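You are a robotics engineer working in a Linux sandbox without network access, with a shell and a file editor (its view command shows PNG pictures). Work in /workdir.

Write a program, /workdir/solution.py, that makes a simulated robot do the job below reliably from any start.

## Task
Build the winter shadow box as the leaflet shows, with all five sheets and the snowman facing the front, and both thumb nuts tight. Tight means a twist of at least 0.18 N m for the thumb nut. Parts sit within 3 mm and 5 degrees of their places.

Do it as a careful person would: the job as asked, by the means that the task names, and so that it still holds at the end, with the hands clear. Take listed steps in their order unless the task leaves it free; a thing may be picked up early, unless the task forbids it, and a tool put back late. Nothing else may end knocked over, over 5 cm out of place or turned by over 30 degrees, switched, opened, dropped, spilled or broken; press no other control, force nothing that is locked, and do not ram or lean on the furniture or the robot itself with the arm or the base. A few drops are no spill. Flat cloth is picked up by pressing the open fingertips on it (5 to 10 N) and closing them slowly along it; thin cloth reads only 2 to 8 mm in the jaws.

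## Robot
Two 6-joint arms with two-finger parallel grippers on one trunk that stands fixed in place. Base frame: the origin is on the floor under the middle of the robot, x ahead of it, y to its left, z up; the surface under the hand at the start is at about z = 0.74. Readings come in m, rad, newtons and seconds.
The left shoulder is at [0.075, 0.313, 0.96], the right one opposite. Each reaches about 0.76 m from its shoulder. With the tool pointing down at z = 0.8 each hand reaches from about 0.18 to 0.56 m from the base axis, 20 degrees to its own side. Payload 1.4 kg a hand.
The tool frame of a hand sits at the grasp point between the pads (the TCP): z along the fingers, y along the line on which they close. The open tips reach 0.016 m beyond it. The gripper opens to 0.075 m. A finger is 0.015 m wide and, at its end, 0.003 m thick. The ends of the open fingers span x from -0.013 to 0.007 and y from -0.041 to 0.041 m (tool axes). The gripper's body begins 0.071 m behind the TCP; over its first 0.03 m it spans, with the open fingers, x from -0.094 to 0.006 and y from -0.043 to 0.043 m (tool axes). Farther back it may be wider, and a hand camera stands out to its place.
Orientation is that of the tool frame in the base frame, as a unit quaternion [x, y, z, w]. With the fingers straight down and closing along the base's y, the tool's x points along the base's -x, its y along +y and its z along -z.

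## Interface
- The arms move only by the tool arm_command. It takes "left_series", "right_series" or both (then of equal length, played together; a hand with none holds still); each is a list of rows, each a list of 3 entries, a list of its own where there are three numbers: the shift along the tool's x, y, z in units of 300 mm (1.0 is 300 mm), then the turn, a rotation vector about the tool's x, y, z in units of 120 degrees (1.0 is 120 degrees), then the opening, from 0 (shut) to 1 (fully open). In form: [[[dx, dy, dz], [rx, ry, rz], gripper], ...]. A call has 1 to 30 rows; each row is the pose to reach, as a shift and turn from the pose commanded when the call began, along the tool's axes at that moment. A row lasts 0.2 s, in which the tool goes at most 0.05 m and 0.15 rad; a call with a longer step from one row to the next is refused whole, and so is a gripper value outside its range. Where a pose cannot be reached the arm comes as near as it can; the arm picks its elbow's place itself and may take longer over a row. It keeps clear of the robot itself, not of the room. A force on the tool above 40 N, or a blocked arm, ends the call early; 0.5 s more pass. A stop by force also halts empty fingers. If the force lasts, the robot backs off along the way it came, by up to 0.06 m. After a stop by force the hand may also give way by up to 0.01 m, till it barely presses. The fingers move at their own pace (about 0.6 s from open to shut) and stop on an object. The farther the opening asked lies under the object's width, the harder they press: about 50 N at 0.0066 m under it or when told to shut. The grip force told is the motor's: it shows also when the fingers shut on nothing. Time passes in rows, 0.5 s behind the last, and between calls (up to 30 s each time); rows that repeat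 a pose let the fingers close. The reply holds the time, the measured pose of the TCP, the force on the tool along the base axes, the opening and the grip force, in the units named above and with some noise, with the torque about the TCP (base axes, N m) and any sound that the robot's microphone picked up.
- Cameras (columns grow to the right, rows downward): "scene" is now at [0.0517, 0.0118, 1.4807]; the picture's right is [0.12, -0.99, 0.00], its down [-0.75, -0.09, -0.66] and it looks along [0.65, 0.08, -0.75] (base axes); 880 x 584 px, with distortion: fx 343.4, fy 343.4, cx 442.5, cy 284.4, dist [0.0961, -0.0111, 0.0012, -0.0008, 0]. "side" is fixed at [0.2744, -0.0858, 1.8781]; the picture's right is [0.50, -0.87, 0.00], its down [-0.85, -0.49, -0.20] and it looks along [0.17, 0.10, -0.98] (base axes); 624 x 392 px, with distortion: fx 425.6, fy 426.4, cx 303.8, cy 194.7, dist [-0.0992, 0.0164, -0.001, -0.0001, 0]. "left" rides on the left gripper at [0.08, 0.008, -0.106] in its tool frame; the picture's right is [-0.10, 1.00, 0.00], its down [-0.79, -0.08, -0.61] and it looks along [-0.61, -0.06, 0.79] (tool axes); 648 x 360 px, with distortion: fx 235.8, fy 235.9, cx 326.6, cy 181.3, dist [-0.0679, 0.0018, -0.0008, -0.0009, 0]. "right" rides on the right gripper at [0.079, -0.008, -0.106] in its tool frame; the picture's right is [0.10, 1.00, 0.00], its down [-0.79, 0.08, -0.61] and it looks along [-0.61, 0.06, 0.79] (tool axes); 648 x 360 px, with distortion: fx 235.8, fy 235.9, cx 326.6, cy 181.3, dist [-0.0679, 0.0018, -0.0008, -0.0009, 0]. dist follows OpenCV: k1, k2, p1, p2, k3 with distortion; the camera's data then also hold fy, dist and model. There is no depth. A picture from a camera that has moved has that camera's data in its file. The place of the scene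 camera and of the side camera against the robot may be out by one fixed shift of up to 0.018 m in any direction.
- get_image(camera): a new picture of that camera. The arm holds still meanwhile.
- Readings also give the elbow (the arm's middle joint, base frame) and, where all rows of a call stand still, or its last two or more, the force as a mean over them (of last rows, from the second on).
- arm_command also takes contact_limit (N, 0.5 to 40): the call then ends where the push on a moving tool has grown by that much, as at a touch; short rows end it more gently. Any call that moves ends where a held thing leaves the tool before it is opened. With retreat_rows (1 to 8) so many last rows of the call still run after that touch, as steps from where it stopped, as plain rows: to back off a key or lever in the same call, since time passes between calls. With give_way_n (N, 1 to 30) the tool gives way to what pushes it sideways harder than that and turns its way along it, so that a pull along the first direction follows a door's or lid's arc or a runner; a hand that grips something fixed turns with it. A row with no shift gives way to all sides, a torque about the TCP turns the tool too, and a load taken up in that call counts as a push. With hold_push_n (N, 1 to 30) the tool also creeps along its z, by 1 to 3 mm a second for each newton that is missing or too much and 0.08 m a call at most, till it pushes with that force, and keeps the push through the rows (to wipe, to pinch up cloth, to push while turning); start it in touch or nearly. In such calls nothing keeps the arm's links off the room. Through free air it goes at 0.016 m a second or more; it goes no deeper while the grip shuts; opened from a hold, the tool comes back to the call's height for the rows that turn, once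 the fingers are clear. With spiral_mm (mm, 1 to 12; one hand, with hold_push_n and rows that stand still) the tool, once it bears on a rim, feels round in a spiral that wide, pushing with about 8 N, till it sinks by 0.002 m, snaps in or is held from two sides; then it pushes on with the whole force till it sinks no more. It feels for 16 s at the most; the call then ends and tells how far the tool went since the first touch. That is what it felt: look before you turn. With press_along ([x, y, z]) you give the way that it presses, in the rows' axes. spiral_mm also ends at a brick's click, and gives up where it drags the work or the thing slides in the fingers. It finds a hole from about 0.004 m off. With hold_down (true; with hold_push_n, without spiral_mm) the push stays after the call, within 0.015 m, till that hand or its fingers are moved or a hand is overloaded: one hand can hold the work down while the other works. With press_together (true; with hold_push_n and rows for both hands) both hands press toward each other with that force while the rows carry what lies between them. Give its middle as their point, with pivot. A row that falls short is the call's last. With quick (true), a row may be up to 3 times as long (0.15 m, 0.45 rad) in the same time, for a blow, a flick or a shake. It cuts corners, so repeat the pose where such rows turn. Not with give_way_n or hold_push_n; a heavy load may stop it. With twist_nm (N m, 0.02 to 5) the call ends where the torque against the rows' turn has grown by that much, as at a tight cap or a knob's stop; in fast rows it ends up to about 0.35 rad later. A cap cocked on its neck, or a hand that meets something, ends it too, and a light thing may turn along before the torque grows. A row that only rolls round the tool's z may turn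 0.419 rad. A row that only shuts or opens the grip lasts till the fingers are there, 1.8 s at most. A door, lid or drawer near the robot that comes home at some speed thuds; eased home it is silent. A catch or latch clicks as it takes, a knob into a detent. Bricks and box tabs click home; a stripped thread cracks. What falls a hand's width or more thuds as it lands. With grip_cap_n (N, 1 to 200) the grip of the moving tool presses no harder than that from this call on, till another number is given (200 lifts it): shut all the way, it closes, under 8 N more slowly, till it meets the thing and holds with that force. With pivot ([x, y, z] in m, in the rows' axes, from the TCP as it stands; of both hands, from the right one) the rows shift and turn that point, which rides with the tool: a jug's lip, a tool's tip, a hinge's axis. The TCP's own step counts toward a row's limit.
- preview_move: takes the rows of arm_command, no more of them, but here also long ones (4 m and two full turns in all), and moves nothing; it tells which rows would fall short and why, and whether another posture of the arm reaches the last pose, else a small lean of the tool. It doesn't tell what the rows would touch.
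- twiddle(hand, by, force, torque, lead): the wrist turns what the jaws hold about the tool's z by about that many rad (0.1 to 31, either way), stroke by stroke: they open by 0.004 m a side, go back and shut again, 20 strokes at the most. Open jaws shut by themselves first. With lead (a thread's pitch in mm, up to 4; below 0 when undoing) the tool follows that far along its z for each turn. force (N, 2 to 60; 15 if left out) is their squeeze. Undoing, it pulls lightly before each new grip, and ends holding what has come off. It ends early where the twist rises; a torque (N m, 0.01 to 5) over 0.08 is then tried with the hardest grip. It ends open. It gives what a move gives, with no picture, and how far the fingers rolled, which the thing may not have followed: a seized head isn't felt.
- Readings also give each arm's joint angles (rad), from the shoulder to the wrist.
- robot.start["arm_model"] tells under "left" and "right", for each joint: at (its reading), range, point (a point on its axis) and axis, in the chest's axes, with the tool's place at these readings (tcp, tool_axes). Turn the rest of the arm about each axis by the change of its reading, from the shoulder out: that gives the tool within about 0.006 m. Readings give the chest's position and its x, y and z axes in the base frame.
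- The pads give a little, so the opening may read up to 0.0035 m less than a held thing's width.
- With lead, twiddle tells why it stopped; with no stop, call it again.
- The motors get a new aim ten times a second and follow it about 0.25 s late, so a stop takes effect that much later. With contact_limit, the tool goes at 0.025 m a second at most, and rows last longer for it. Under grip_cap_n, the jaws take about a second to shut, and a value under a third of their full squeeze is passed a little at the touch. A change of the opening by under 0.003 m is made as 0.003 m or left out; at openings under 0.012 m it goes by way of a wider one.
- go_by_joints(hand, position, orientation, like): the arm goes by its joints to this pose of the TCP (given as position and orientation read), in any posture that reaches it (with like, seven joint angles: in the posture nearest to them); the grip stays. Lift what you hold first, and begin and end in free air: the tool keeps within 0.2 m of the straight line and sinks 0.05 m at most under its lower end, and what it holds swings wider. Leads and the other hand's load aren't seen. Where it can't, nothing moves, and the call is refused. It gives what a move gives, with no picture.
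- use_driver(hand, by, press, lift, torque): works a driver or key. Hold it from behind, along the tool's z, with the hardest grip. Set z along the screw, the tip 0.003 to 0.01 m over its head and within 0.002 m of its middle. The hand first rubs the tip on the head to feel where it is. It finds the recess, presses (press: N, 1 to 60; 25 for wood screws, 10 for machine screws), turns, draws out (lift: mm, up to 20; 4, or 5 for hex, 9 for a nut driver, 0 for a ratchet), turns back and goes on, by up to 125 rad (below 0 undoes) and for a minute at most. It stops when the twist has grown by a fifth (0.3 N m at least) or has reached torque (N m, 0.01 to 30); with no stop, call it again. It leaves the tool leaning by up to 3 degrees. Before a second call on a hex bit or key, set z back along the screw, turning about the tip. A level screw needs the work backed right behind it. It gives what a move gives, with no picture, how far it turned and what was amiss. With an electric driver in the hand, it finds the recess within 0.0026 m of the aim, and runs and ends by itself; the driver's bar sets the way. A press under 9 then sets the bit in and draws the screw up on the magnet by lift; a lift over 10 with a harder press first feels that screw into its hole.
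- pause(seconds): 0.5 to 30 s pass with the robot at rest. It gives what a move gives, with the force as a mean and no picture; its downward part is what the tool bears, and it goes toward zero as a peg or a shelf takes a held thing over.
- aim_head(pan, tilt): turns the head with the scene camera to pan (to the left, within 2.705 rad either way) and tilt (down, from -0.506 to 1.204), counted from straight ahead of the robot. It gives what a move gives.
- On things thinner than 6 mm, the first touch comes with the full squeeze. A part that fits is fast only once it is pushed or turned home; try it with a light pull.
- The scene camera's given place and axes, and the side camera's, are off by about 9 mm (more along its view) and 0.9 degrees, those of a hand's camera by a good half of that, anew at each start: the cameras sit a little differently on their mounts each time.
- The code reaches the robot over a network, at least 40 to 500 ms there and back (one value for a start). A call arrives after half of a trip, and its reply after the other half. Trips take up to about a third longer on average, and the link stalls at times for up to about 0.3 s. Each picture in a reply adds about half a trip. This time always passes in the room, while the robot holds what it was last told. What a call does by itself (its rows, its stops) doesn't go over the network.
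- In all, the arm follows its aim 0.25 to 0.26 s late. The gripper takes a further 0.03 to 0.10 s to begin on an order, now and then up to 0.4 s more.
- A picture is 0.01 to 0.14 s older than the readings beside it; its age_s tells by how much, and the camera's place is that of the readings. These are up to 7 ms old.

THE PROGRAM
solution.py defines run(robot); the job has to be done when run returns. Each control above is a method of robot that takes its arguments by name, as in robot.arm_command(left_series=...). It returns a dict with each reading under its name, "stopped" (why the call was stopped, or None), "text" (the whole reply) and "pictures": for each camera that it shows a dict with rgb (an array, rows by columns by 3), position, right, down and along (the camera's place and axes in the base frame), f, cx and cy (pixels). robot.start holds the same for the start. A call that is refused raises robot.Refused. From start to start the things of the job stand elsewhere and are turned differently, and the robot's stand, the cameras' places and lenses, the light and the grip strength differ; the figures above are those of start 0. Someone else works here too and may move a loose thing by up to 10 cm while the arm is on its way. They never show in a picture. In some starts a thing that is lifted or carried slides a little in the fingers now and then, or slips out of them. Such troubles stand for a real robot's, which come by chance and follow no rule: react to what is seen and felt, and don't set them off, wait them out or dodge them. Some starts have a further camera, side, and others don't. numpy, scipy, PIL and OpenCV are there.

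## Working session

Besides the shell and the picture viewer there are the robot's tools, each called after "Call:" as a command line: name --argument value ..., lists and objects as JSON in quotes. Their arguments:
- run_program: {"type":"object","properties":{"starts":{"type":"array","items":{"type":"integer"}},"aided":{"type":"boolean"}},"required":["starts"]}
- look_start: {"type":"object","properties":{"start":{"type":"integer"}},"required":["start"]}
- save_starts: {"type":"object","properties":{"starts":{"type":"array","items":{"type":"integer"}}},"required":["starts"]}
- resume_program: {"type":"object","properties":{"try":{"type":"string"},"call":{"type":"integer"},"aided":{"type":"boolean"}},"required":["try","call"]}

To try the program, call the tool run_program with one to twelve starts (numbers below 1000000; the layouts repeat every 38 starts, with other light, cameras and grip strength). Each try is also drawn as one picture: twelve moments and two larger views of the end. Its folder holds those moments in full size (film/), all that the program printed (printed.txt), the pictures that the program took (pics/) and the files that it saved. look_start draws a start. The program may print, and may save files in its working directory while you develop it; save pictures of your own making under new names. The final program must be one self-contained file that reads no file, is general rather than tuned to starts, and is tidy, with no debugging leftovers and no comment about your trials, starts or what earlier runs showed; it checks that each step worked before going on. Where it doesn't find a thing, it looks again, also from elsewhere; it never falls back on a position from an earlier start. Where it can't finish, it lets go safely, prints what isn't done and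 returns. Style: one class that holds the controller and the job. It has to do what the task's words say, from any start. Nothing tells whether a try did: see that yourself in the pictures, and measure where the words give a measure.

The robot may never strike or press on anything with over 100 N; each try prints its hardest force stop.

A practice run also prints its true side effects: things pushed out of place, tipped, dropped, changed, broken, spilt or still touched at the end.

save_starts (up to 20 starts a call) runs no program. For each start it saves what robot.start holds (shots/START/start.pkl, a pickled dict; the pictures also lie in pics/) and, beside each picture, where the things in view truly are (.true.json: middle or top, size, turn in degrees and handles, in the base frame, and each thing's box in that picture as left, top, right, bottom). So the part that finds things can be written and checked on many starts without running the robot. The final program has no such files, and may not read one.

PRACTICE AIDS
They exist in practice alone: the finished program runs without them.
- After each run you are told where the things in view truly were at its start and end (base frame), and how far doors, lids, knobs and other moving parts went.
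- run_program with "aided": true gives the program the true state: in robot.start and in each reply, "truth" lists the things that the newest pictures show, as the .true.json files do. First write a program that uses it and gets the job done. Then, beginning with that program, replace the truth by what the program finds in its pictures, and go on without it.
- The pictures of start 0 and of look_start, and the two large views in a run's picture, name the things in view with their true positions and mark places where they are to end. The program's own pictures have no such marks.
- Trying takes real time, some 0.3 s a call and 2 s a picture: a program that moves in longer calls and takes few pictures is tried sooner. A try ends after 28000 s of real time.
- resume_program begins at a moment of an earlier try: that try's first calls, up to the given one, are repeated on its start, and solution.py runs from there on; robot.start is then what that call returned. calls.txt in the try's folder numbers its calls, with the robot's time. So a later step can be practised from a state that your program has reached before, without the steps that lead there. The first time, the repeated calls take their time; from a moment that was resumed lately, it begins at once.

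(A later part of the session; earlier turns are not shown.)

```bash
cd /workdir && cat src/h_plan.py && cat src/c_vision.py | sed -n 60,180p && cat src/d_colour.py && cat lib.py && cat t76.py t79.py
```

```text
    # ------------------------------------------------------------ planning

    def where(self, name):
        thing = self.things[name]
        return (self.box if thing.hand is None else self.tool(thing.hand)) @ thing.pose

    def put(self, name, T, hand=None):
        """Notes where a thing is: against the box, or against the hand that holds it."""
        self.things[name] = SimpleNamespace(pose=inv(self.box if hand is None else self.tool(hand)) @ T, hand=hand)

    def held(self, hand):
        return next((name for name, thing in self.things.items() if thing.hand == hand), None)

    def solids(self, *skipped, fixed=(*FRAME_SOLIDS, *BOARD_SOLIDS)):
        """The box, the board and all known things."""
        solids = moved_solids(self.box, fixed)
        for name in self.things.keys() - set(skipped):
            solids += moved_solids(self.where(name), PARTS[name].solids)
        return solids

    def obstacles(self, *skipped):
        """The solids, the studs and rings, the table, the robot's chest, and the zone in which the leaflet stands."""
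        fittings = [solid((x - r, y - r, 0), (x + r, y + r, top), self.box, 1) for places, r, top in
                    ((STUDS, 0.003, STUD_TOP), (RINGS.values(), 0.016, RING_TOP)) for x, y in places]
        return self.solids(*skipped) + fittings + BODY + [
            solid((-1, -1, 0), (2, 1, self.table), scale=1),
            solid((min(self.back, 1), -1, 0), (2, 1, self.table + 0.3), scale=1)]

    def surroundings(self, hand):
        """All that a hand must keep clear of, with the other arm as it stands."""
        other = OTHER[hand]
        joints = skeleton(other, self.joints(other))[1]
        arm = [solid((-45,) * 3, (45,) * 3, pose(p)) for p in np.linspace(joints[2], joints[3], 4)]
        return self.obstacles(self.held(hand)) + arm + [solid((-100, -50, -220), (110, 50, 20), self.tool(other))]

    def clearance(self, hand, q, opening, solids, load=None):
        """The gap that the arm leaves at true joint angles q; load holds points that ride with the tool."""
        T, joints, _ = skeleton(hand, q)
        points, room = hand_points(hand, round(opening / MM))
        if load is not None:
            points, room = np.vstack([points, load]), np.r_[room, np.zeros(len(load))]
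        links = np.vstack([np.linspace(joints[2], joints[3], 5), joints[4]])
        points, room = apply(self.mount(hand), np.vstack([apply(T, points), links])), np.r_[room, [0.045] * 6]
        solids = near(points[:-3] if joints[3, 2] > 0.95 else points, solids, 0.03)
        return min(0.03, distance(points, room, solids)) if solids else 0.03

    def load(self, hand):
        name = self.held(hand)
        return name and solid_points(moved_solids(self.things[name].pose, PARTS[name].solids))

    def room_at(self, hand, poses, opening, solids):
        """The least of the clearances at some tool poses; far below zero if one is out of reach."""
        if min(self.reserve(hand, T) for T in poses) < 0:
            return -1.0
        return min(self.clearance(hand, self.solve(hand, T), opening, solids) for T in poses)

    def within_reach(self, hand, T):
        """T, with the fingers leaning ahead as far as the wrist needs to get there."""
        pinch = apply(T, PINCH)
        across = unit(np.cross(pinch - SHOULDER * [1, SIDE[hand], 1], [0, 0, 1]))
        poses = [pose(pinch, rotv(lean * DEG * across) @ T[:3, :3]) @ pose(-PINCH) for lean in range(0, 26, 2)]
        return next((T for T in poses if self.reserve(hand, T) > 0.03), poses[-1])

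    def leg(self, hand, a, b, straight, shares):
        """Joint angles at some shares of the way from a to b, going by the joints or on a straight line."""
        if not straight:
            return [a + (b - a) * share for share in shares]
        A, B = forward(hand, a), forward(hand, b)
        shift, spin = B[:3, 3] - A[:3, 3], logm(A[:3, :3].T @ B[:3, :3])
        return [inverse(hand, pose(A[:3, 3] + share * shift, A[:3, :3] @ rotv(share * spin))) for share in shares]

    def route(self, hand, goal, margin):
        """The legs of a way to a tool pose that keeps a margin wherever its ends allow it."""
        solids, load, opening = self.surroundings(hand), self.load(hand), self.opening(hand)
        first, last = self.joints(hand), self.solve(hand, goal)
        ends = [(q, self.clearance(hand, q, opening, solids, load)) for q in (first, last)]

        def free(a, b, straight=False):
            for q in self.leg(hand, a, b, straight, np.linspace(0, 1, 2 + int(length(a, b) / 0.012))):
                needed = min(gap - 0.002 + (0.0 if straight else 0.15 * length(q, end)) for end, gap in ends)
                if self.clearance(hand, q, opening, solids, load) < min(margin, needed):
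                    return False
            return True

        def exits(q):
            T = self.tool(hand, q)
            poses = [shifted(T, dz=up) @ pose((0, 0, -back)) for up, back in
                     ((0.04, 0), (0, 0.05), (0.04, 0.04), (0.08, 0), (0.06, 0.1), (0.14, 0), (0.13, 0.08))]
            ways = [self.solve(hand, T) for T in poses if self.reserve(hand, T) > 0]
            return [q] + [way for way in ways if free(q, way, True)]

        if free(first, last):
            return [(first, last, False)]
        outs, ins = exits(first), exits(last)
        for a, b in sorted(itertools.product(outs, ins), key=lambda pair: length(first, *pair, last)):
            if free(a, b):
                return [(first, a, True), (a, b, False), (b, last, True)]
        vias = [(first + last) / 2 + self.random.normal([0, -0.35, -0.1, 0, 0, 0], 0.3) for _ in range(40)]
        for via in sorted(vias, key=lambda via: length(first, via, last)) + [self.solve(hand, self.home(hand))]:
            if slack(via) > 0.1 and self.clearance(hand, via, opening, solids, load) > margin:
                a, b = (next((q for q in side[::-1][:4] if free(q, via)), None) for side in (outs, ins))
                if a is not None and b is not None:
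                    return [(first, a, True), (a, via, False), (via, b, False), (b, last, True)]
        return None

    def travel(self, hand, goal):
        """Moves a hand through free air to a pose."""
        for _ in range(3):
            legs = self.route(hand, goal, 0.018) or self.route(hand, goal, 0.007)
            if not legs:
                break
            pace, path = 0.03 if self.held(hand) else 0.05, [legs[0][0]]
            for a, b, straight in (leg for leg in legs if length(*leg[:2]) > 0):
                count = 2 + int(max(length(a, b) * (1.6 if straight else 1.0), np.abs(b - a).max() / 2) / pace)
                path += self.leg(hand, a, b, straight, eased(count))
            if self.drive({hand: path[1:] + path[-1:]}):
                return
            aside = self.solve(hand, shifted(self.tool(hand), 0.01, 0.02 * SIDE[hand], 0.02))
            if self.clearance(hand, aside, self.opening(hand), self.surroundings(hand), self.load(hand)) > 0.007:
                self.drive({hand: [aside] * 2})
        raise Blocked(f"the {hand} hand finds no free way to {goal[:3, 3].round(3)}")

    def home(self, hand):
        return pose((0.24, 0.42 * SIDE[hand], self.table + 0.27), aim(0.4 * SIDE[hand]))

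    def park(self, hand):
        if np.linalg.norm(self.tool(hand)[:3, 3] - self.home(hand)[:3, 3]) > 0.03:
            self.travel(hand, self.home(hand))

    def viewpoint(self, hand, point, yaw, elevation, reach, below=12 * DEG):
        """A tool pose from which the camera sees a point from that direction, below the middle of its picture."""
        R = aim(yaw, 90 * DEG - elevation - 37.7 * DEG + below)
        sight = rz(yaw) @ [math.cos(elevation), 0, -math.sin(elevation)]
        return pose(point - reach * sight - R @ self.eye(hand)[:3, 3], R)

    def look_at(self, hand, point, yaw=0.0, elevation=55 * DEG, reach=0.19, skipped=()):
        """Brings a hand's camera as near to the wished viewpoint as is free, and takes a picture."""
        solids, screens = self.surroundings(hand), self.solids(*skipped)
        choices = itertools.product(np.arange(-6, 7) * 20 * DEG, np.array([0, -12, 12, -24, 24]) * DEG, (0, 0.04, 0.09, 0.15))
        for turn, rise, back in sorted(choices, key=lambda c: abs(c[0]) + 1.5 * abs(c[1]) + 6 * c[2]):
            T = self.viewpoint(hand, point, yaw + turn, elevation + rise, reach + back)
            if self.room_at(hand, [T], self.opening(hand), solids) > 0.02:
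                sight = np.linspace(point, (T @ self.eye(hand))[:3, 3], 30)[2:]
                if distance(sight, 0.0, screens) > 0.004:
                    self.travel(hand, T)
                    return self.snap(hand)
        raise Blocked(f"the {hand} hand cannot look at {point.round(3)}")
        start = apply(back, points)
        way = apply(back, view.pose[:3, 3]) - start + 1e-12
        a, b = (low + 3e-4 - start) / way, (high - 3e-4 - start) / way
        enter, leave = np.minimum(a, b).max(1), np.maximum(a, b).min(1)
        good &= ~((enter < leave) & (leave > 0) & (enter < 1))
    return good


def cover(view, points, margin):
    """Marks the convex body with these corners as blocking the view."""
    seen = apply(inv(view.pose), points)
    seen = seen[seen[:, 2] > 0.005]
    if len(seen) > 2:
        hull = cv2.convexHull(np.rint(to_pixels(view, seen)).astype(np.int32))
        cv2.fillConvexPoly(view.covered, hull, 1)
        cv2.polylines(view.covered, [hull], True, 1, 2 * margin)


def visible(view, outline, solids):
    """The rows of an outline that show, with their pixels and the edges' normals in the picture."""
    facing = ((view.pose[:3, 3] - outline[:, :3]) * outline[:, 6:]).sum(1) >= 0
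    outline = outline[facing & in_sight(view, outline[:, :3], solids)]
    pixels = project(view, outline[:, :3])
    along = unit(project(view, outline[:, :3] + 1e-3 * outline[:, 3:6]) - pixels)
    return outline[:, :3], pixels, along[:, ::-1] * [1, -1]


def probe(view, pixels, normals, reach):
    """Distance along each normal to the likeliest edge within reach, and the weight that edge deserves."""
    steps = np.arange(-reach - 1, reach + 1.01, 0.5)
    profile = 0
    for aside in (-1, 0, 1):
        at = (pixels + aside * normals[:, ::-1] * [1, -1])[:, None] + normals[:, None] * steps[:, None]
        profile = profile + cv2.remap(view.soft, at.astype(np.float32), None, cv2.INTER_LINEAR,
                                      borderMode=cv2.BORDER_REPLICATE) / 3
    slope = np.linalg.norm(profile[:, 2:] - profile[:, :-2], axis=-1)
    before, middle, after, steps = slope[:, :-2], slope[:, 1:-1], slope[:, 2:], steps[2:-2]
    merit = ((middle > before) & (middle >= after)) * np.minimum(middle, 0.8) * np.exp(-1.4 * (steps / reach) ** 2)
    best = np.arange(len(pixels)), merit.argmax(1)
    bend = np.minimum(before[best] - 2 * middle[best] + after[best], -1e-6)
    offsets = steps[best[1]] + np.clip(0.25 * (before[best] - after[best]) / bend, -0.5, 0.5)
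    return offsets, np.clip((middle[best] - 0.08) / 0.25, 0, 1) * (merit[best] > 0)


def fit_pose(views, outline_of, start, spread_of_start, solids=(), own=(), reaches=(6, 4, 3, 2, 2)):
    """Fits a rigid thing to the edges in some views.

    outline_of(eye) gives its outline for a viewpoint in its own frame, own are its solids, and spread_of_start
    tells how far it may be from the start pose along and about its own axes.
    """
    T, prior = start, np.diag(1 / np.square(spread_of_start))
    found = SimpleNamespace(pose=start, match=0.0, count=0, information=np.zeros((6, 6)))
    for reach in reaches:
        rows = []
        for view in views:
            outline = moved(T, outline_of(apply(inv(T), view.pose[:3, 3])))
            points, pixels, normals = visible(view, outline, list(solids) + moved_solids(T, own))
            if len(points):
                pull = np.stack([((project(view, points + 1e-5 * axis) - pixels) * normals).sum(1) / 1e-5
                                 for axis in T[:3, :3].T], 1)
                rows.append(np.c_[pull, np.cross(apply(inv(T), points), pull), *probe(view, pixels, normals, reach)])
        if not rows:
            return found
        rows = np.vstack(rows)
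        J, offsets, strength = rows[:, :6], rows[:, 6], rows[:, 7]
        step, home = np.zeros(6), untwist(inv(T) @ start)
        for _ in range(6):
            miss = offsets - J @ step
            weights = strength / (1 + (4 * miss / reach) ** 2) ** 2
            information = J.T @ (J * weights[:, None])
            step = np.linalg.solve(information + prior, J.T @ (weights * offsets) + prior @ home)
        T = T @ twist(step)
        found = SimpleNamespace(pose=T, match=float(np.mean((np.abs(miss) < 0.8) & (strength > 0.1))),
                                count=len(J), information=information)
    return found


def edge_maps(view):
    """For eight directions of the normal, how much each pixel stands out as an edge."""
    soft = cv2.GaussianBlur(view.soft, (0, 0), 0.8)
    gx, gy = cv2.Sobel(soft, -1, 1, 0) / 8, cv2.Sobel(soft, -1, 0, 1) / 8
    maps = []
    for a in np.arange(8) * math.pi / 8:
        c, s = np.float32(math.cos(a)), np.float32(math.sin(a))
        edge = np.linalg.norm(gx * c + gy * s, axis=2) - 1.5 * np.linalg.norm(gy * c - gx * s, axis=2)
        edge = cv2.dilate(np.clip(edge, 0, 0.3) * (view.covered == 0), np.ones((3, 3), np.uint8))
        maps.append(cv2.GaussianBlur(edge, (0, 0), 1.5) - 0.7 * cv2.GaussianBlur(edge, (0, 0), 8))
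    return np.array(maps)


def edge_scores(view, maps, seen, normals):
    """The mean edge merit of each of several placings of the same outline points, given in the camera's axes."""
    bins = np.rint(np.arctan2(normals[:, 1], normals[:, 0]) * 8 / math.pi).astype(int) % 8
    pixels = to_pixels(view, seen)
    return sum(lookup(view, maps[k], pixels[:, bins == k]).sum(1) for k in range(8)) / max(1, len(bins))


def swings(view, outline, solids, span):
    """The few turns about the camera, of up to span, that bring an outline best onto the picture's edges."""
    points, _, normals = visible(view, outline, solids)
    across = np.arange(-span, span + 1e-6, 3 / view.focus[0])
    turns = np.array(list(itertools.product(across, across, np.linspace(-0.7, 0.7, 9) * span)))
    seen = np.einsum("nj,kij->kni", apply(inv(view.pose), points[::2]), Rotation.from_rotvec(turns).as_matrix())
    scores, best = edge_scores(view, edge_maps(view), seen, normals[::2]), []
    for _ in range(3):
        turn = turns[scores.argmax()]
        scores[np.linalg.norm((turns - turn) * [1, 1, 0.4], axis=1) < 5 / view.focus[0]] = -np.inf
        best.append(view.pose @ pose(R=rotv(turn)) @ inv(view.pose))
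    return best


def fit_box(view, box, solids, span=0.0, roof=None):
    """Fits the frame in a view; a search, as far round as span, goes by the board as well."""
    outline = box_outline(apply(inv(box), view.pose[:3, 3]), roof)
    if span:
        outline = np.vstack([outline, BOARD_OUTLINE])
    shifts = swings(view, moved(box, outline), solids, span) if span else [np.eye(4)]
    own = moved_solids(inv(box), solids)
    searches = [(3, 3, 2, 2, 2), (6, 6, 5, 5, 4, 4, 3, 3, 2, 2)] + [(12, 9, 7, 5, 4, 3, 2, 2)] * (span > 0)
    return max((fit_pose([view], lambda eye: outline, shift @ box, [0.02] * 3 + [0.08] * 3, own=own, reaches=reaches)
                for shift in shifts for reaches in searches), key=lambda fit: fit.match)


def ramp(value, zero, one):
    return np.clip((value - zero) / (one - zero), 0, 1)


def colour_maps(view):
    """For each of the kit's colours, how much each pixel has it."""
    red, green, blue = np.log(cv2.GaussianBlur(view.rgb.astype(np.float32), (0, 0), 0.6) + 6).transpose(2, 0, 1)
    warm, cold, free = red - green, blue - green, view.covered == 0
    grey = free & (np.abs(warm) < 0.2) & (np.abs(cold) < 0.2)
    if grey.mean() > 0.05:
        warm, cold = warm - np.median(warm[grey]), cold - np.median(cold[grey])
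    light = green - np.median(green[free])
    maps = {"pink": ramp(warm, 0.08, 0.35) * ramp(cold, -0.06, 0.1) * ramp(warm - cold, 0.8, 0.55)
            * ramp(warm - cold, -0.1, 0.05),
            "green": ramp(-warm, 0.2, 0.5) * ramp(-cold, 0.1, 0.3),
            "yellow": ramp(-cold, 0.55, 0.95) * ramp(warm, 0.6, 0.42) * ramp(warm, -0.1, 0.08),
            "red": ramp(warm - np.abs(cold), 0.5, 0.9),
            "blue": ramp(cold, 0.25, 0.5) * ramp(warm, 0.0, -0.2),
            "purple": ramp(cold, 0.3, 0.6) * ramp(warm, 0.0, 0.15),
            "white": ramp(np.hypot(warm, cold), 0.3, 0.15) * ramp(light, -0.7, 0.0),
            "black": ramp(light, -0.45, -0.95)}
    maps["wood"] = ramp(warm - cold, 0.15, 0.3) * ramp(warm - cold, 1.3, 0.9)
    maps.update({"not " + colour: 1 - maps[colour] for colour in ("yellow", "wood")})
    return {colour: (image * free).astype(np.float32) for colour, image in maps.items()}


def peaks(image, blur, least, count):
    """The pixels of the highest hills of a map."""
    soft = cv2.GaussianBlur(image, (0, 0), blur)
    rows, columns = np.nonzero((soft == cv2.dilate(soft, np.ones((int(4 * blur) | 1,) * 2))) & (soft > least))
    return np.c_[columns, rows][np.argsort(-soft[rows, columns])[:count]].astype(float)


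def paint_scores(view, maps, paint, poses):
    """How well a part's colours show at each of many poses, from 0 to 1."""
    seen, scores = inv(view.pose) @ poses, []
    for colour, dots in paint.items():
        points = np.einsum("nij,kj->nki", seen[:, :3, :3], dots[:, :3]) + seen[:, None, :3, 3]
        facing = np.maximum(-(np.einsum("nij,kj->nki", seen[:, :3, :3], dots[:, 3:]) * unit(points)).sum(-1), 0)
        shown = lookup(view, maps[colour], to_pixels(view, points))
        scores.append(((shown * facing).sum(1) + 0.3) / (facing.sum(1) + 0.6))
    return np.exp(np.mean(np.log(np.array(scores) + 0.01), 0))


def bar_colour(view, maps, name, T):
    """How much a sheet's colour shows where its top bar would be."""
    bar = apply(T, line((-2, -55, 94), (-2, 55, 94), 20)[:, :3])
    return lookup(view, maps[SHEET_COLOURS[name]], project(view, bar)).mean()


def scatter(centre, span, count, turns):
    """Poses on a level grid round a point, with each of the given rotations."""
    steps = np.linspace(-span, span, count)
    poses = np.tile(np.eye(4), (len(turns), count, count, 1, 1))
    poses[..., :3, :3] = np.array(turns)[:, None, None]
    poses[..., :3, 3] = centre + np.stack(np.broadcast_arrays(steps[:, None], steps, 0.0), -1)
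    return poses.reshape(-1, 4, 4)
import glob
for _f in sorted(glob.glob('/workdir/src/[a-d]_*.py')): exec(compile(open(_f).read(),_f,'exec'))
import pickle,time
from common import grid,save,start,truth
np.set_printoptions(precision=2,suppress=True,linewidth=200)
def tcp_of(rd,h): return pose(rd[h+'_position'],Rotation.from_quat(rd[h+'_orientation']).as_matrix())
def draw(v,pts,s=3,col=(255,0,0),im=None):
    if im is None: im=cv2.resize(v.rgb,None,fx=s,fy=s,interpolation=cv2.INTER_CUBIC)
    for u in project(v,pts): cv2.circle(im,tuple(((u+.5)*s-.5).round().astype(int).tolist()),1,col,-1)
    return im
def load_class(extra=''):
    src=''.join(open(f).read() for f in sorted(glob.glob('/workdir/src/[e-x]_*.py')))+extra
    open('/tmp/cls.py','w').write(src); exec(compile(src,'/tmp/cls.py','exec'),globals()); return ShadowBoxBuilder
def replay(run,fy,extra='',verbose=False):
    st,rec,log=pickle.load(open(f'runs/{run}/rec.pkl','rb')); cur=[None]
    b=load_class(extra)(SimpleNamespace(start=st,get_image=lambda camera:cur[0])); b.state[48:50]=.513,fy
    return b,cur,rec
def from_state(run,call):
    cls=load_class(open('/workdir/dev.py').read().split('def run(')[0]); b=Dev.__new__(Dev); np.set_printoptions(precision=3)
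    vars(b).update(pickle.load(open(f'runs/{run}/state_{call}.pkl','rb'))); b.robot=SimpleNamespace(truth=[],n=0); return b
def from_pic(run,k,_c={}):
    if run not in _c: _c[run]=pickle.load(open(f'runs/{run}/rec.pkl','rb'))[0]
    cam,png,d,tr,st=_c[run][k]
    cls=load_class(open('/workdir/dev.py').read().split('def run(')[0]); b=Dev.__new__(Dev); vars(b).update(pickle.loads(st)); b.robot=SimpleNamespace(truth=tr,n=0)
    v=SimpleNamespace(**d); v.rgb=cv2.imdecode(png,1); v.soft=cv2.GaussianBlur(np.sqrt(v.rgb.astype(np.float32)+12),(0,0),.6); v.covered=np.zeros(v.rgb.shape[:2],np.uint8); b.mark_robot(v)
    return b,v
from lib import *
import io,contextlib,sys
PINCH=np.array([-1,0,9])*MM
D=pickle.load(open('heldfig.pkl','rb'))
def fit_free(b,name,v,level,upright,steps,turns,pen=0.3):
    part,T,hand=PARTS[name],b.where(name),b.things[name].hand
    tool,solids=b.tool(hand),b.solids(name)
    pinch=pose(apply(tool,PINCH),rz(heading(tool,1)-math.pi/2)); back=inv(pinch)@T
    ray=unit(apply(inv(pinch),apply(T,(0,0,.03)))-apply(inv(pinch),v.pose[:3,3]))
    def outline(eye): return moved(back,part.outline(apply(inv(back),eye)))
    fits=[fit_pose([v],outline,pinch@pose(ray*s,ry(t)),[level,.001,upright,.03,.1,.03],solids,[],r) for s in steps for t in turns for r in ((8,6,4,3,2,2),(3,2,2))]
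    f=max(fits,key=lambda f:f.match-pen*abs(untwist(inv(pinch)@f.pose)[4]))
    return f.pose@back,f.match,untwist(inv(pinch)@f.pose)
R=[]
for d in D:
    b,v=from_pic(d['run'],1,{d['run']:d['pics']}); n=d['n']; hand=v.camera; v.pose=b.tool(hand)@b.eye(hand)
    true=apply(v.pose,d['c']); ray=unit(true-v.pose[:3,3]); err=lambda T:(true-apply(T,(0,0,d['h']/2)))@ray*1000
    e0=err(b.where(n))
    T1,m1,c1=fit_free(b,n,v,.0006,.003,(0,),(0,-.1,.1,-.25,.25))
    T2,m2,c2=fit_free(b,n,v,.005,.005,(0,-.005,.005),(0,-.1,.1))
    tl=lambda T:math.acos(min(1,T[2,2]))/DEG
    R.append((n=='fir',e0,err(T1),err(T2),m1,m2,d['tilt'],tl(T1),tl(T2)))
    if abs(err(T1))>2.5 or abs(err(T2))>2.5: print(d['run'],d['k'],n,hand,np.round(R[-1][1:],2))
R=np.array(R)
for f in (0,1):
    r=R[R[:,0]==f]; print('fir' if f else 'snowman',len(r),'mean',r[:,1:6].mean(0),'sd',r[:,1:4].std(0),'tilt rms',np.sqrt(((r[:,7:9]-r[:,6:7])**2).mean(0)))
import pickle,numpy as np
np.set_printoptions(precision=1,suppress=True,linewidth=200)
R=sorted(pickle.load(open('/tmp/R0.pkl','rb'))+pickle.load(open('/tmp/R1.pkl','rb')),key=lambda r:r[:2])
bad=lambda r:r[0]=='046_start203' and r[1]>61
for n in sorted({r[2] for r in R}):
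    A=np.array([r[4] for r in R if r[2]==n and not bad(r)])
    for j in (1,5,9): print(n,len(A),'y %.2f±%.2f z %.2f±%.2f tilt rms %.2f max %.1f match %.2f min %.2f'%(A[:,j].mean(),A[:,j].std(),A[:,j+1].mean(),A[:,j+1].std(),np.sqrt(((A[:,j+2]-A[:,0])**2).mean()),np.abs(A[:,j+2]-A[:,0]).max(),A[:,j+3].mean(),A[:,j+3].min()))
for r in [r for r in R if bad(r)][::3]: print(r[1],r[3],r[4][0],r[4][5:8],round(r[4][8],2),r[4][9:12],round(r[4][12],2))
```

```bash
cd /workdir && cat t78.py; cat ed.py; grep -n "SHEET\b" src/* | grep -v SHEET_COL; grep -ln "SHEET\b" *.py | head -40
```

```text
from lib import *
import io,contextlib,sys
PINCH=np.array([-1,0,9])*MM
D=pickle.load(open('heldsheet.pkl','rb'))
def chain(pts,gap=6):
    return np.vstack([line((0,*a),(0,*b),max(1,round(math.dist(a,b)/gap))) for a,b in zip(pts,pts[1:])])
WIN=[(58,24),(58,88),(-58,88),(-58,24)]
PAT={'night sky':[(-31+9.5*math.cos(a),72+9.5*math.sin(a)) for a in np.arange(13)*30*DEG],'village':WIN,'fir wood':WIN,'snowdrift':WIN,
     'front arch':[(58,15),(58,66),(37,86),(-37,86),(-58,66),(-58,15),(58,15)]}
def fit(b,name,views,inner,shifts,turns,pen=.3,pen2=2):
    part,T,hand=PARTS[name],b.where(name),b.things[name].hand
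    tool,solids=b.tool(hand),b.solids(name)
    pinch=pose(apply(tool,PINCH),rz(heading(tool,1)-math.pi/2)); back=inv(pinch)@T
    P=chain(PAT[name]); O=brick_outline(2,70,0,100,16)
    def outline(eye):
        e=apply(inv(back),eye)
        return moved(back,np.vstack([O,moved(pose((np.sign(e[0])*.002,0,0)),P)]) if inner and abs(unit(e)[0])>.3 else O)
    fits=[fit_pose(views,outline,pinch@pose((s,0,0),ry(t)),[.003,.001,.003,.01,.1,.01],solids,moved_solids(back,part.own),r) for s in shifts for t in turns for r in ((8,6,4,3,2,2),(3,2,2))]
    def merit(f):
        c=untwist(inv(pinch)@f.pose); return f.match-pen*abs(c[4])-pen2*abs(c[0])
    f=max(fits,key=merit)
    return f.pose@back,f.match
R=[]
for i,d in enumerate(D):
    if i%2!=int(sys.argv[1]): continue
    b,v=from_pic(d['run'],0,{d['run']:d['pics']}); n=d['n']
    b,h=from_pic(d['run'],1,{d['run']:d['pics']}); hand=v.camera; v.pose=b.tool(hand)@b.eye(hand)
    with contextlib.redirect_stdout(io.StringIO()): ok=b.sight_box(h)
    true=apply(b.box@inv(d['g']),d['t']['centre']); views=[v,h][:1+ok]
    row=[d['t']['tilt']]
    for inner,sh in ((0,(0,)),(1,(0,)),(1,(0,.018,-.018,.036,-.036))):
        if len(sh)>1 and row[-1]>0.8: row+=row[-4:]; continue
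        T,m=fit(b,n,views,inner,sh,(0,-.1,.1,-.25,.25)); e=(true-apply(T,(0,0,.05)))*1000
        row+=[e[1],e[2],math.acos(min(1,T[2,2]))/DEG,m]
    R.append((d['run'],d['k'],n,ok,np.array(row)))
pickle.dump(R,open(f'/tmp/R{sys.argv[1]}.pkl','wb'))
def sub(f,a,b):
    f='/workdir/src/'+f if '/' not in f else f
    s=open(f).read(); assert s.count(a)==1,(f,s.count(a),a); open(f,'w').write(s.replace(a,b))
src/g_find.py:72:        elif part is SHEET:
src/g_find.py:87:            other = best([T @ shift for shift in shifts[1:]], searches if part is SHEET else [(3, 2, 2)])
src/g_find.py:190:        if fit.match < 0.75 and part is not SHEET:
src/g_find.py:197:        if fit.match < (0.45 if painted else 0.6) or fit.count < (15 if part is SHEET else 25):
src/i_handle.py:10:        if part is SHEET:
src/i_handle.py:119:        if part is SHEET:
e1.py
solution.py
```

```bash
cd /workdir && cat > /tmp/p1.py <<'EOF'
from ed import sub
sub('b_model.py','''        outline=outline, hidden=hidden, own=[], radius=radius, height=height, **facts,
''','''        outline=outline, hidden=hidden, own=[], sheet=False, radius=radius, height=height, **facts,
''')
sub('b_model.py','''    return square_part(outline, [solid((-2, -70, 0), (2, 70, 100))], waist=94 * MM, width=4 * MM)''',
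'''    return square_part(outline, [solid((-2, -70, 0), (2, 70, 100))], sheet=True, waist=94 * MM, width=4 * MM)''')
sub('b_model.py','''    waist=21 * MM)
WINDOW''','''    sheet=False, waist=21 * MM)
WINDOW''')
sub('g_find.py','elif part is SHEET:','elif part.sheet:')
sub('g_find.py','searches if part is SHEET else','searches if part.sheet else')
sub('g_find.py','and part is not SHEET:','and not part.sheet:')
sub('g_find.py','(15 if part is SHEET else 25)','(15 if part.sheet else 25)')
sub('i_handle.py','''        if part is SHEET:
            ways''','''        if part.sheet:
            ways''')
sub('i_handle.py','''        if part is SHEET:
            square''','''        if part.sheet:
            square''')
s=open('src/g_find.py').read()
a=s.index('    def refit_held('); b=s.index('    def read_face(')
s=s[:a]+'''    def refit_held(self, name, *views, resting=False):
        """Corrects the pose of a held thing, which may have slid or turned between the pads.

        One view hardly tells how far off a nut is. While it rests on something, its height settles that;
        in the air it is taken to stay as it is, or else to have slid downward.
        """
        part, T, hand = PARTS[name], self.where(name), self.things[name].hand
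        tool, solids = self.tool(hand), self.solids(name)
        pinch = pose(apply(tool, PINCH), rz(heading(tool, 1) - math.pi / 2))
        back, shifts = inv(pinch) @ T, [np.zeros(3)]
        if part is NUT:
            doubt = [0.003 if resting else 0.0006, 0.001, 0.0002 if resting else 0.003, 0.03, 0.1, 0.03]
        elif name in FIGURES:
            doubt, sight = [0.005, 0.001, 0.005, 0.03, 0.1, 0.03], unit(apply(inv(pinch), views[0].pose[:3, 3]))
            shifts += [0.005 * sight, -0.005 * sight]
        else:
            doubt = [0.003, 0.001, 0.003, 0.01, 0.1, 0.01]

        def outline(eye):
            return moved(back, part.outline(apply(inv(back), eye)))

        def merit(fit):
            change = untwist(inv(pinch) @ fit.pose)
            return fit.match - 0.3 * abs(change[4]) - 2 * abs(change[0])

        def best(shifts):
            return max((fit_pose(views, outline, pinch @ pose(shift, ry(turn)), doubt, solids,
                                 moved_solids(back, part.own), reaches)
                        for shift in shifts for turn in (0, -0.1, 0.1, -0.25, 0.25)
                        for reaches in ((8, 6, 4, 3, 2, 2), (3, 2, 2))), key=merit)

        fit = best(shifts)
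        if part.sheet and fit.match < 0.8:
            fit = max(fit, best([(x * MM, 0, 0) for x in (-36, -18, 18, 36)]), key=merit)
        change = untwist(inv(pinch) @ fit.pose)
        print("DBG held", name, "resting" if resting else "", round(fit.match,2), fit.count, change*1000, self.dbg_error(name, fit.pose @ back))
        if fit.match < 0.6 or fit.count < 20:
            return False
        if part is not NUT or resting or np.linalg.norm(change * [1, 1, 1, 0, 0.02, 0]) > 0.0015:
            self.put(name, fit.pose @ back, hand)
        return True

'''+s[b:]
a=s.index('    def find_sheet(self, name)'); b=s.index('    def find_in(')
s=s[:a]+'''    def find_sheet(self, name):
        """Looks from close by whether a sheet stands in its slot or anywhere along one of the free rails."""
        last, others = self.things[name].pose, [self.things[other].pose for other in SLOTS.keys() - {name}]
        places = [T for T in RAILS + SEATS[name] if not any((np.abs(other - T)[:2, 3] < [0.012, 0.07]).all() for other in others)]
        for T, yaw in itertools.product(sorted(places, key=lambda T: np.linalg.norm((T - last)[:2, 3])), (-30, -60)):
            self.put(name, self.box @ T)
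            view = self.close_view(name, yaw * DEG)
            fits = [self.fit_resting([view], PARTS[name], self.box @ shifted(T, dy=y * MM), self.solids(name))
                    for y in (0, -15, 15, -30, 30, -45, 45)]
            self.put(name, max(fits, key=lambda fit: fit.match).pose)
            if self.refit(name, view) and bar_colour(view, colour_maps(view), name, self.where(name)) > 0.25:
                return
        raise Trouble(f"the {name} sheet stands neither in the rails nor in its slot")

'''+s[b:]
open('src/g_find.py','w').write(s)
sub('i_handle.py','''            self.straight(plan.hand, shifted(self.tool(plan.hand), dz=above - below), 0.005)
''','''            self.straight(plan.hand, shifted(self.tool(plan.hand), dz=above - min(below, self.height(name, plan))), 0.005)
''')
sub('i_handle.py','''        return self.where(name)[2, 3] - (self.box @ plan.goal)[2, 3] - height

''','''        return self.height(name, plan) - height

    def height(self, name, plan):
        return self.where(name)[2, 3] - (self.box @ plan.goal)[2, 3]

''')
sub('i_handle.py','''    def hangs_upright(self, name):
        """Looks whether a held thing has not been tipped in the fingers."""
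        self.refit_held(name, self.snap(self.things[name].hand))
        return self.where(name)[2, 2] > math.cos(9 * DEG)
''','''    def stands_at_goal(self, name, plan):
        """Looks whether a held figure is down at its goal and has not been tipped in the fingers."""
        self.refit_held(name, self.snap(plan.hand))
        return self.where(name)[2, 2] > math.cos(9 * DEG) and self.height(name, plan) < 0.0023
''')
sub('j_job.py','lambda: self.hangs_upright(name))','lambda: self.stands_at_goal(name, plan))')
sub('j_job.py','''        self.insert(name, plan, 0.107, 0.085, 0.006)
''','''        self.insert(name, plan, 0.107, 0.085, 0.002,
                    lambda: all(self.lower(name, plan, height, 3.0, 0.008) < 0.007 for height in (0.06, 0.03)))
''')
sub('j_job.py','''                self.let_go(hand, plan.opening)
            elif''','''                self.let_go(hand, plan.opening)
                self.lost.append(name)
            elif''')
EOF
PYTHONPATH=. python3 /tmp/p1.py && for s in 200 203 204 208; do grep -a "===" runs/046_start$s/log.txt | tr '\n' ';' | cut -c1-700; echo; done; cat b1.py; cat b2.py; cat st.py; cat mk.py
```

```text
=== prepared call 34 clock 76.0 cpu 19;=== cleared call 57 clock 122.5 cpu 23;=== pulled call 96 clock 201.4 cpu 32;=== end call 185 clock 485.5 cpu 152;

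=== prepared call 34 clock 79.6 cpu 18;=== cleared call 56 clock 113.0 cpu 23;=== pulled call 98 clock 199.4 cpu 32;=== snowman call 151 clock 312.5 cpu 48;=== fir call 177 clock 378.3 cpu 67;=== night sky call 198 clock 415.9 cpu 69;=== village call 220 clock 459.5 cpu 71;=== end call 824 clock 1630.9 cpu 154;

=== prepared call 36 clock 83.5 cpu 19;=== cleared call 58 clock 118.6 cpu 23;=== pulled call 102 clock 210.0 cpu 32;=== snowman call 133 clock 273.7 cpu 39;=== end call 226 clock 623.8 cpu 308;

=== prepared call 34 clock 80.7 cpu 19;=== cleared call 69 clock 147.5 cpu 23;=== pulled call 114 clock 243.3 cpu 32;=== snowman call 150 clock 324.1 cpu 40;=== fir call 181 clock 402.6 cpu 60;=== night sky call 206 clock 454.8 cpu 62;=== village call 232 clock 500.3 cpu 64;=== fir wood call 256 clock 545.4 cpu 67;=== snowdrift call 279 clock 586.6 cpu 69;=== front arch call 298 clock 622.7 cpu 71;=== roof call 320 clock 664.4 cpu 72;=== end call 562 clock 1213.3 cpu 141;

def body(b):
    b.work()
def body(b):
    b.insist(b.prepare); b.insist(b.bring_box_near); b.mark('pulled'); b.complete('snowman'); b.mark('snowman')
import sys,pickle,re
run=sys.argv[1]; views=pickle.load(open(f'runs/{run}/rec.pkl','rb'))[0]
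for c,k in re.findall(r'\[(\d+) p(\d+)\]',open(f'runs/{run}/printed.txt').read()):
    if c==sys.argv[2]: open(f'runs/{run}/state_{c}.pkl','wb').write(views[int(k)][4]); print('saved',c,k)
import sys,glob,re,base64,zlib
src=''.join(open(f).read() for f in sorted(glob.glob('/workdir/src/[a-y]_*.py')))
if sys.argv[1]=='final':
    src=''.join(l for l in src.splitlines(True) if 'DBG' not in l)+open('/workdir/src/z_run.py').read()
else:
    st,call=None,0
    if len(sys.argv)>2:
        call=int(sys.argv[3]); st=base64.b64encode(zlib.compress(open(f'/workdir/runs/{sys.argv[2]}/state_{call}.pkl','rb').read())).decode()
    src+=open('/workdir/dev.py').read()+f'STATE={st!r}\nCALL={call}\n'+open(sys.argv[1]).read()
compile(src,'solution.py','exec'); open('/workdir/solution.py','w').write(src)
```

```bash
cd /workdir && sed -i "s/printed.txt/log.txt/" st.py && cat > b3.py <<'EOF'
def body(b):
    for name in [n for n in SEATS if n not in b.done][:2]:
        b.complete(name); b.mark(name)
EOF
python3 - <<'EOF'
import re,glob
n=0;big=[]
for f in sorted(glob.glob('runs/04[036]_start*/log.txt')):
    t=open(f).read()
    for sec in re.split(r'\n=== ',t):
        m=re.search(r'DBG plan (night sky|village|fir wood|snowdrift|front arch)',sec)
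        if m:
            z=[float(x.split()[2]) for x in re.findall(r'DBG lowered \[([^\]]*)\]',sec)]
            n+=1
            if len(z)!=2: big.append((f[5:18],m.group(1),z[:8]))
print(n); [print(b) for b in big]
EOF
python3 mk.py b3.py 046_start200 96; sed -n '96,97p' runs/046_start200/calls.txt | cut -c1-150
```

```text
163
('040_start58/l', 'village', [80.2, 0.8, 77.9, -0.4])
('043_start95/l', 'fir wood', [100.8, 83.2, -0.0])
('043_start95/l', 'snowdrift', [100.4, 79.1, 0.3])
('043_start97/l', 'snowdrift', [96.9, 81.5, -0.3])
('046_start202/', 'village', [97.6, 80.8, 0.2])
('046_start203/', 'fir wood', [90.9, 57.1, 56.4, 66.8, 7.5, 101.9, 99.9, 96.2])
('046_start207/', 'snowdrift', [91.6, 102.2, 98.7, 100.3, 101.6, 79.4, 0.1])
('046_start208/', 'fir wood', [79.9, 4.4, -0.4])
('046_start211/', 'snowdrift', [95.6, 82.3, 1.2])
96 201.4 s get_image
97 206.5 s arm_command
```

Call:
resume_program --try "046_start200" --call 96 --aided true

```text
start 200: the program ran to its end; ended at 336 s after 65 calls; force stops 0; side effects: none; picture: runs/047_start200/film.png
truly, at the start (base frame, m): night sky sheet middle [0.482, 0.323, 0.799], turned -90.0 degrees; village sheet middle [0.617, 0.323, 0.799], turned -90.0 degrees; fir wood sheet middle [0.437, 0.323, 0.799], turned -90.0 degrees; snowdrift sheet middle [0.572, 0.323, 0.799], turned -90.0 degrees; front arch sheet middle [0.527, 0.323, 0.799], turned -90.0 degrees; shadow box roof middle [0.584, -0.233, 0.764], turned 138.0 degrees; wooden snowman figure middle [0.413, -0.192, 0.778], turned 120.0 degrees; wooden fir figure middle [0.424, -0.332, 0.752], turned 8.0 degrees; thumb nut middle [0.48, -0.083, 0.755], turned -99.0 degrees; thumb nut middle [0.441, -0.142, 0.755],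 turned -155.0 degrees
truly, at the end (base frame, m): night sky sheet middle [0.366, 0.323, 0.799], turned -90.0 degrees; village sheet middle [0.501, 0.322, 0.799], turned -90.0 degrees; fir wood sheet middle [0.321, 0.323, 0.799], turned -90.0 degrees; snowdrift sheet middle [0.456, 0.323, 0.799], turned -90.0 degrees; front arch sheet middle [0.411, 0.323, 0.799], turned -90.0 degrees; shadow box roof middle [0.472, -0.233, 0.764], turned 138.0 degrees; wooden snowman figure middle [0.341, 0.127, 0.79], turned -90.0 degrees; wooden fir figure middle [0.342, 0.042, 0.791], turned -96.0 degrees; thumb nut middle [0.366, -0.083, 0.755], turned -99.0 degrees; thumb nut middle [0.327, -0.142, 0.755], turned -154.0 degrees; shadow box frame middle [0.395, 0.088, 0.815], turned -90.0 degrees; shadow box board middle [0.41, 0.088, 0.751], turned -90.0 degrees
=== end call 161 clock 335.5 cpu 22
```

```bash
cd /workdir && grep -a -E "held|lowered|hover|sits|===" runs/047_start200/log.txt | cut -c1-210; python3 mk.py b3.py 046_start204 133
```

```text
DBG sits snowman [ -42.4 -320.6  -12. ] TRUE [ 1.4  0.6 -0.5] yaw 31 vs 31.5 tilt 0 vs 0
[120 p5] DBG held snowman resting 0.62 112 [ -2.3   0.3   0.9   1.9 -78.7  -0.3] TRUE [ 0.2 -1.4  0.7] yaw 31 vs 31.4 tilt 1 vs 4
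DBG d2 5 DBG held snowman  0.71 119 [ 4.5 -0.3  0.7 -0.7 79.8  0.3] TRUE [-0.7 -2.5  0.2] yaw 179 vs 179.8 tilt 4 vs 5
DBG hover [ 0.5  0.5  9.5  2.3 -4.4  2. ]
DBG lowered [-1.1 -0.5 -0.1  1.8  9.5  2. ]
[127 p7] DBG held snowman  0.71 104 [ -0.3   0.    0.1   0.2 -15.9   0.1] TRUE [-0.6 -1.1  1. ] yaw -180 vs 180.0 tilt 1 vs 1
DBG lowered [-1.  -1.   0.4 -2.2 -0.3  2.2]
DBG sits snowman [ 0.1 -0.1  0. ] TRUE [-0.1 -0.8 -0.5] yaw -180 vs -180.0 tilt 0 vs 0
DBG sits snowman [ 0.1 -0.1  0. ] TRUE [-0.1 -0.8 -0.5] yaw -180 vs -180.0 tilt 0 vs 0
=== snowman call 134 clock 276.9 cpu 8
DBG sits fir [  -7.9 -295.   -12. ] TRUE [-0.1 -1.   0. ] yaw 70 vs -3.9 tilt 0 vs 0
[146 p12] DBG held fir resting 0.8 74 [-0.1 -0.1  0.4 -5.8  6.6  0.3] TRUE [-1.   0.6 -0.4] yaw 71 vs -3.8 tilt 0 vs 1
DBG d2 6 DBG held fir  0.76 74 [ 0.2  0.1 -0.4  0.   3.7 -0.1] TRUE [ 1.3 -1.4  0.6] yaw 174 vs 100.1 tilt 1 vs 0
DBG hover [ 0.3  0.  12.5 -2.5  2.5 -4.7]
DBG lowered [ 0.3  0.5 -0.3  0.6 -1.6  7.7]
[154 p14] DBG held fir  0.8 59 [-0.  -0.2 -0.1 -6.9  9.6 -0.6] TRUE [ 1.  -1.7  0.7] yaw 175 vs 100.5 tilt 1 vs 1
DBG lowered [-0.3  0.1 -0.6 -0.2  0.6 -1.3]
DBG sits fir [ 2.1 -0.8  0. ] TRUE [-1.1 -0.2  0. ] yaw 174 vs 99.8 tilt 0 vs 0
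=== fir call 161 clock 335.5 cpu 22
=== end call 161 clock 335.5 cpu 22
```

Call:
resume_program --try "046_start204" --call 133 --aided true

```text
start 204: the program ran to its end; ended at 391 s after 60 calls; force stops 0; side effects: none; picture: runs/048_start204/film.png
truly, at the start (base frame, m): night sky sheet middle [0.532, 0.173, 0.799], turned -90.0 degrees; village sheet middle [0.667, 0.173, 0.799], turned -90.0 degrees; fir wood sheet middle [0.487, 0.173, 0.799], turned -90.0 degrees; snowdrift sheet middle [0.622, 0.173, 0.799], turned -90.0 degrees; front arch sheet middle [0.577, 0.173, 0.799], turned -90.0 degrees; shadow box roof middle [0.644, -0.325, 0.764], turned 80.0 degrees; wooden snowman figure middle [0.455, -0.356, 0.778], turned -136.0 degrees; wooden fir figure middle [0.47, -0.189, 0.779], turned -41.0 degrees; thumb nut middle [0.533, -0.214, 0.755], turned 44.0 degrees; thumb nut middle [0.479, -0.274, 0.755], turned 44.0 degrees
truly, at the end (base frame, m): night sky sheet middle [0.444, -0.062, 0.811], turned -91.0 degrees; village sheet middle [0.491, 0.173, 0.799], turned -91.0 degrees; fir wood sheet middle [0.311, 0.175, 0.799], turned -91.0 degrees; snowdrift sheet middle [0.446, 0.174, 0.799], turned -91.0 degrees; front arch sheet middle [0.401, 0.174, 0.799], turned -91.0 degrees; shadow box roof middle [0.468, -0.324, 0.764], turned 80.0 degrees; wooden snowman figure middle [0.33, -0.021, 0.79], turned -90.0 degrees; wooden fir figure middle [0.329, -0.105, 0.791], turned -29.0 degrees; thumb nut middle [0.356, -0.212, 0.755], turned 44.0 degrees; thumb nut middle [0.302, -0.272, 0.755], turned 43.0 degrees; shadow box frame middle [0.384, -0.061, 0.815], turned -91.0 degrees; shadow box board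 middle [0.399, -0.061, 0.751], turned -90.0 degrees
=== end call 193 clock 390.9 cpu 16
```

```bash
cd /workdir && grep -a -E "held|lowered|hover|sits|===" runs/048_start204/log.txt | cut -c1-210; python3 mk.py b3.py 046_start203 220
```

```text
DBG sits fir [-35.7 -81.7 -12. ] TRUE [ 0.9 -0.8  0. ] yaw -130 vs 8.3 tilt 0 vs 0
[146 p3] DBG held fir resting 0.76 104 [-3.1 -0.2  1.2  4.1 28.   0.3] TRUE [ 1.8  4.6 -1.7] yaw -130 vs 8.3 tilt 0 vs 2
DBG d2 10 DBG held fir  0.77 103 [ -0.8  -0.    0.7  -4.2 -21.3  -1.4] TRUE [ 0.1  2.6 -1. ] yaw -118 vs 20.1 tilt 1 vs 1
DBG hover [ 0.   0.3 10.2  0.2  7.8 -1.7]
DBG lowered [ 0.2 -1.7  1.5 -9.  -0.6 -0.8]
[153 p5] DBG held fir  0.76 101 [  1.1  -0.1   0.2  -0.6 -32.7  -1.7] TRUE [-0.9  1.7 -0.4] yaw -119 vs 19.8 tilt 1 vs 2
DBG lowered [  0.5  -2.9   2.1 -10.8   6.5  10.4]
DBG sits fir [1.6 0.1 0. ] TRUE [-1.9 -0.4  0. ] yaw -118 vs 20.6 tilt 0 vs 1
=== fir call 161 clock 337.6 cpu 13
DBG sits night sky [-91. 235. -12.] TRUE [-5.1  0.4  0. ] yaw 180 vs 0.0 tilt 5 vs 0
DBG held night sky  0.79 106 [-0.3  0.5  1.2  3.1  2.6  3.3] TRUE [ 0.   0.3 -1.3] yaw 180 vs 0.0 tilt 1 vs 1
DBG hover [  0.9   0.5 108.1   1.5  -1.5  -2.4]
DBG lowered [-1.  -1.1 80.9 -2.4  2.2  4.5]
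DBG lowered [-2.1 -0.6 51.8 -7.5 10.1  2.2]
DBG lowered [-2.2 -0.7 23.5 -5.4  8.8  0.6]
DBG lowered [-1.9 -0.1 -0.8  2.8  5.1 -3.1]
DBG sits night sky [ 0.1 -1.1  0. ] TRUE [-0.   1.1  0. ] yaw 180 vs 0.1 tilt 0 vs 0
DBG sits night sky [-0.  0.  0.] TRUE [0. 0. 0.] yaw 180 vs -0.0 tilt 0 vs 0
=== night sky call 193 clock 390.9 cpu 16
=== end call 193 clock 390.9 cpu 16
```

Call:
resume_program --try "046_start203" --call 220 --aided true

```text
start 203: the program ran to its end; ended at 566 s after 57 calls; force stops 0; side effects: none; picture: runs/049_start203/film.png
truly, at the start (base frame, m): night sky sheet middle [0.482, 0.173, 0.799], turned -90.0 degrees; village sheet middle [0.617, 0.173, 0.799], turned -90.0 degrees; fir wood sheet middle [0.437, 0.173, 0.799], turned -90.0 degrees; snowdrift sheet middle [0.572, 0.173, 0.799], turned -90.0 degrees; front arch sheet middle [0.527, 0.173, 0.799], turned -90.0 degrees; shadow box roof middle [0.585, -0.29, 0.764], turned -90.0 degrees; wooden snowman figure middle [0.412, -0.348, 0.778], turned 49.0 degrees; wooden fir figure middle [0.409, -0.421, 0.779], turned 58.0 degrees; thumb nut middle [0.472, -0.202, 0.755], turned 90.0 degrees; thumb nut middle [0.43, -0.239, 0.755], turned -82.0 degrees; shadow box frame middle [0.513, -0.062, 0.815], turned -90.0 degrees; shadow box board middle [0.527, -0.062, 0.751], turned -90.0 degrees
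truly, at the end (base frame, m): night sky sheet middle [0.442, -0.064, 0.811], turned -90.0 degrees; village sheet middle [0.422, -0.063, 0.811], turned -90.0 degrees; fir wood sheet middle [0.402, -0.064, 0.811], turned -90.0 degrees; snowdrift sheet middle [0.383, -0.063, 0.811], turned -90.0 degrees; front arch sheet middle [0.399, 0.172, 0.799], turned -90.0 degrees; shadow box roof middle [0.458, -0.291, 0.764], turned -90.0 degrees; wooden snowman figure middle [0.328, -0.023, 0.79], turned -90.0 degrees; wooden fir figure middle [0.328, -0.108, 0.791], turned 170.0 degrees; thumb nut middle [0.343, -0.203, 0.755], turned 90.0 degrees; thumb nut middle [0.302, -0.24, 0.755], turned -82.0 degrees; shadow box frame middle [0.382, -0.063, 0.815], turned -90.0 degrees; shadow box board middle [0.397, -0.063, 0.751], turned -90.0 degrees
=== end call 277 clock 565.8 cpu 7
```

```bash
cd /workdir && grep -a -E "held|lowered|hover|sits|===" runs/049_start203/log.txt | cut -c1-210
```

```text
DBG sits fir wood [-96. 235. -12.] TRUE [3. 1. 0.] yaw -180 vs 0.0 tilt 0 vs 0
DBG held fir wood  0.89 149 [ 0.6 -0.3  0.7 -5.   0.3 -3.5] TRUE [ 0.  -0.5  0.2] yaw -180 vs -0.2 tilt 0 vs 0
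DBG hover [ -0.2  -0.5 105.3  -3.    3.1  -1.1]
DBG lowered [ 0.1  0.6 82.6  2.6  0.6  3.1]
DBG lowered [ 0.3 -0.5 51.5 -4.8  7.1 -5.6]
DBG lowered [ 0.3  0.6 23.3 -1.8  4.   4.1]
DBG lowered [ 0.3  0.  -0.7 -2.   2.1 -7.5]
DBG sits fir wood [-0.3  0.   0. ] TRUE [-0.1 -1.   0. ] yaw -180 vs -0.1 tilt 0 vs 0
DBG sits fir wood [-0.  0.  0.] TRUE [ 0. -1.  0.] yaw -180 vs 0.0 tilt 0 vs 0
=== fir wood call 243 clock 502.8 cpu 3
DBG sits snowdrift [ 59. 235. -12.] TRUE [ 3. -0.  0.] yaw -180 vs 0.0 tilt 0 vs 0
DBG held snowdrift  0.79 150 [-0.   0.5  0.8 -6.8  2.5  3.1] TRUE [ 0.5  0.7 -0.3] yaw -180 vs 0.3 tilt 0 vs 1
DBG hover [ -0.4   0.  106.    0.4   4.4   1. ]
DBG lowered [  1.2   0.8  95.2  -8.7 -18.8   1.5]
DBG held snowdrift  0.83 142 [ 0.3 -0.1 -0.2 -2.4 -1.  -1.2] TRUE [ 0.1  1.3 -0.3] yaw -180 vs -0.0 tilt 0 vs 0
DBG hover [ -0.4   0.2 105.8   2.6   2.4  -0.5]
DBG lowered [ 0.9  0.1 81.9  1.6 -1.6  0.2]
DBG lowered [ 0.6  0.  57.   0.1 -0.5 -0.1]
DBG lowered [-0.1 -0.5 22.9  3.9  2.9 -1.4]
DBG lowered [ 0.4 -0.6  0.  -0.4 -1.2  0.4]
DBG sits snowdrift [-0.1 -0.1  0. ] TRUE [0.8 0.1 0. ] yaw -180 vs 0.0 tilt 0 vs 0
DBG sits snowdrift [0. 0. 0.] TRUE [1. 0. 0.] yaw -180 vs -0.0 tilt 0 vs 0
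=== snowdrift call 277 clock 565.8 cpu 7
=== end call 277 clock 565.8 cpu 7
```

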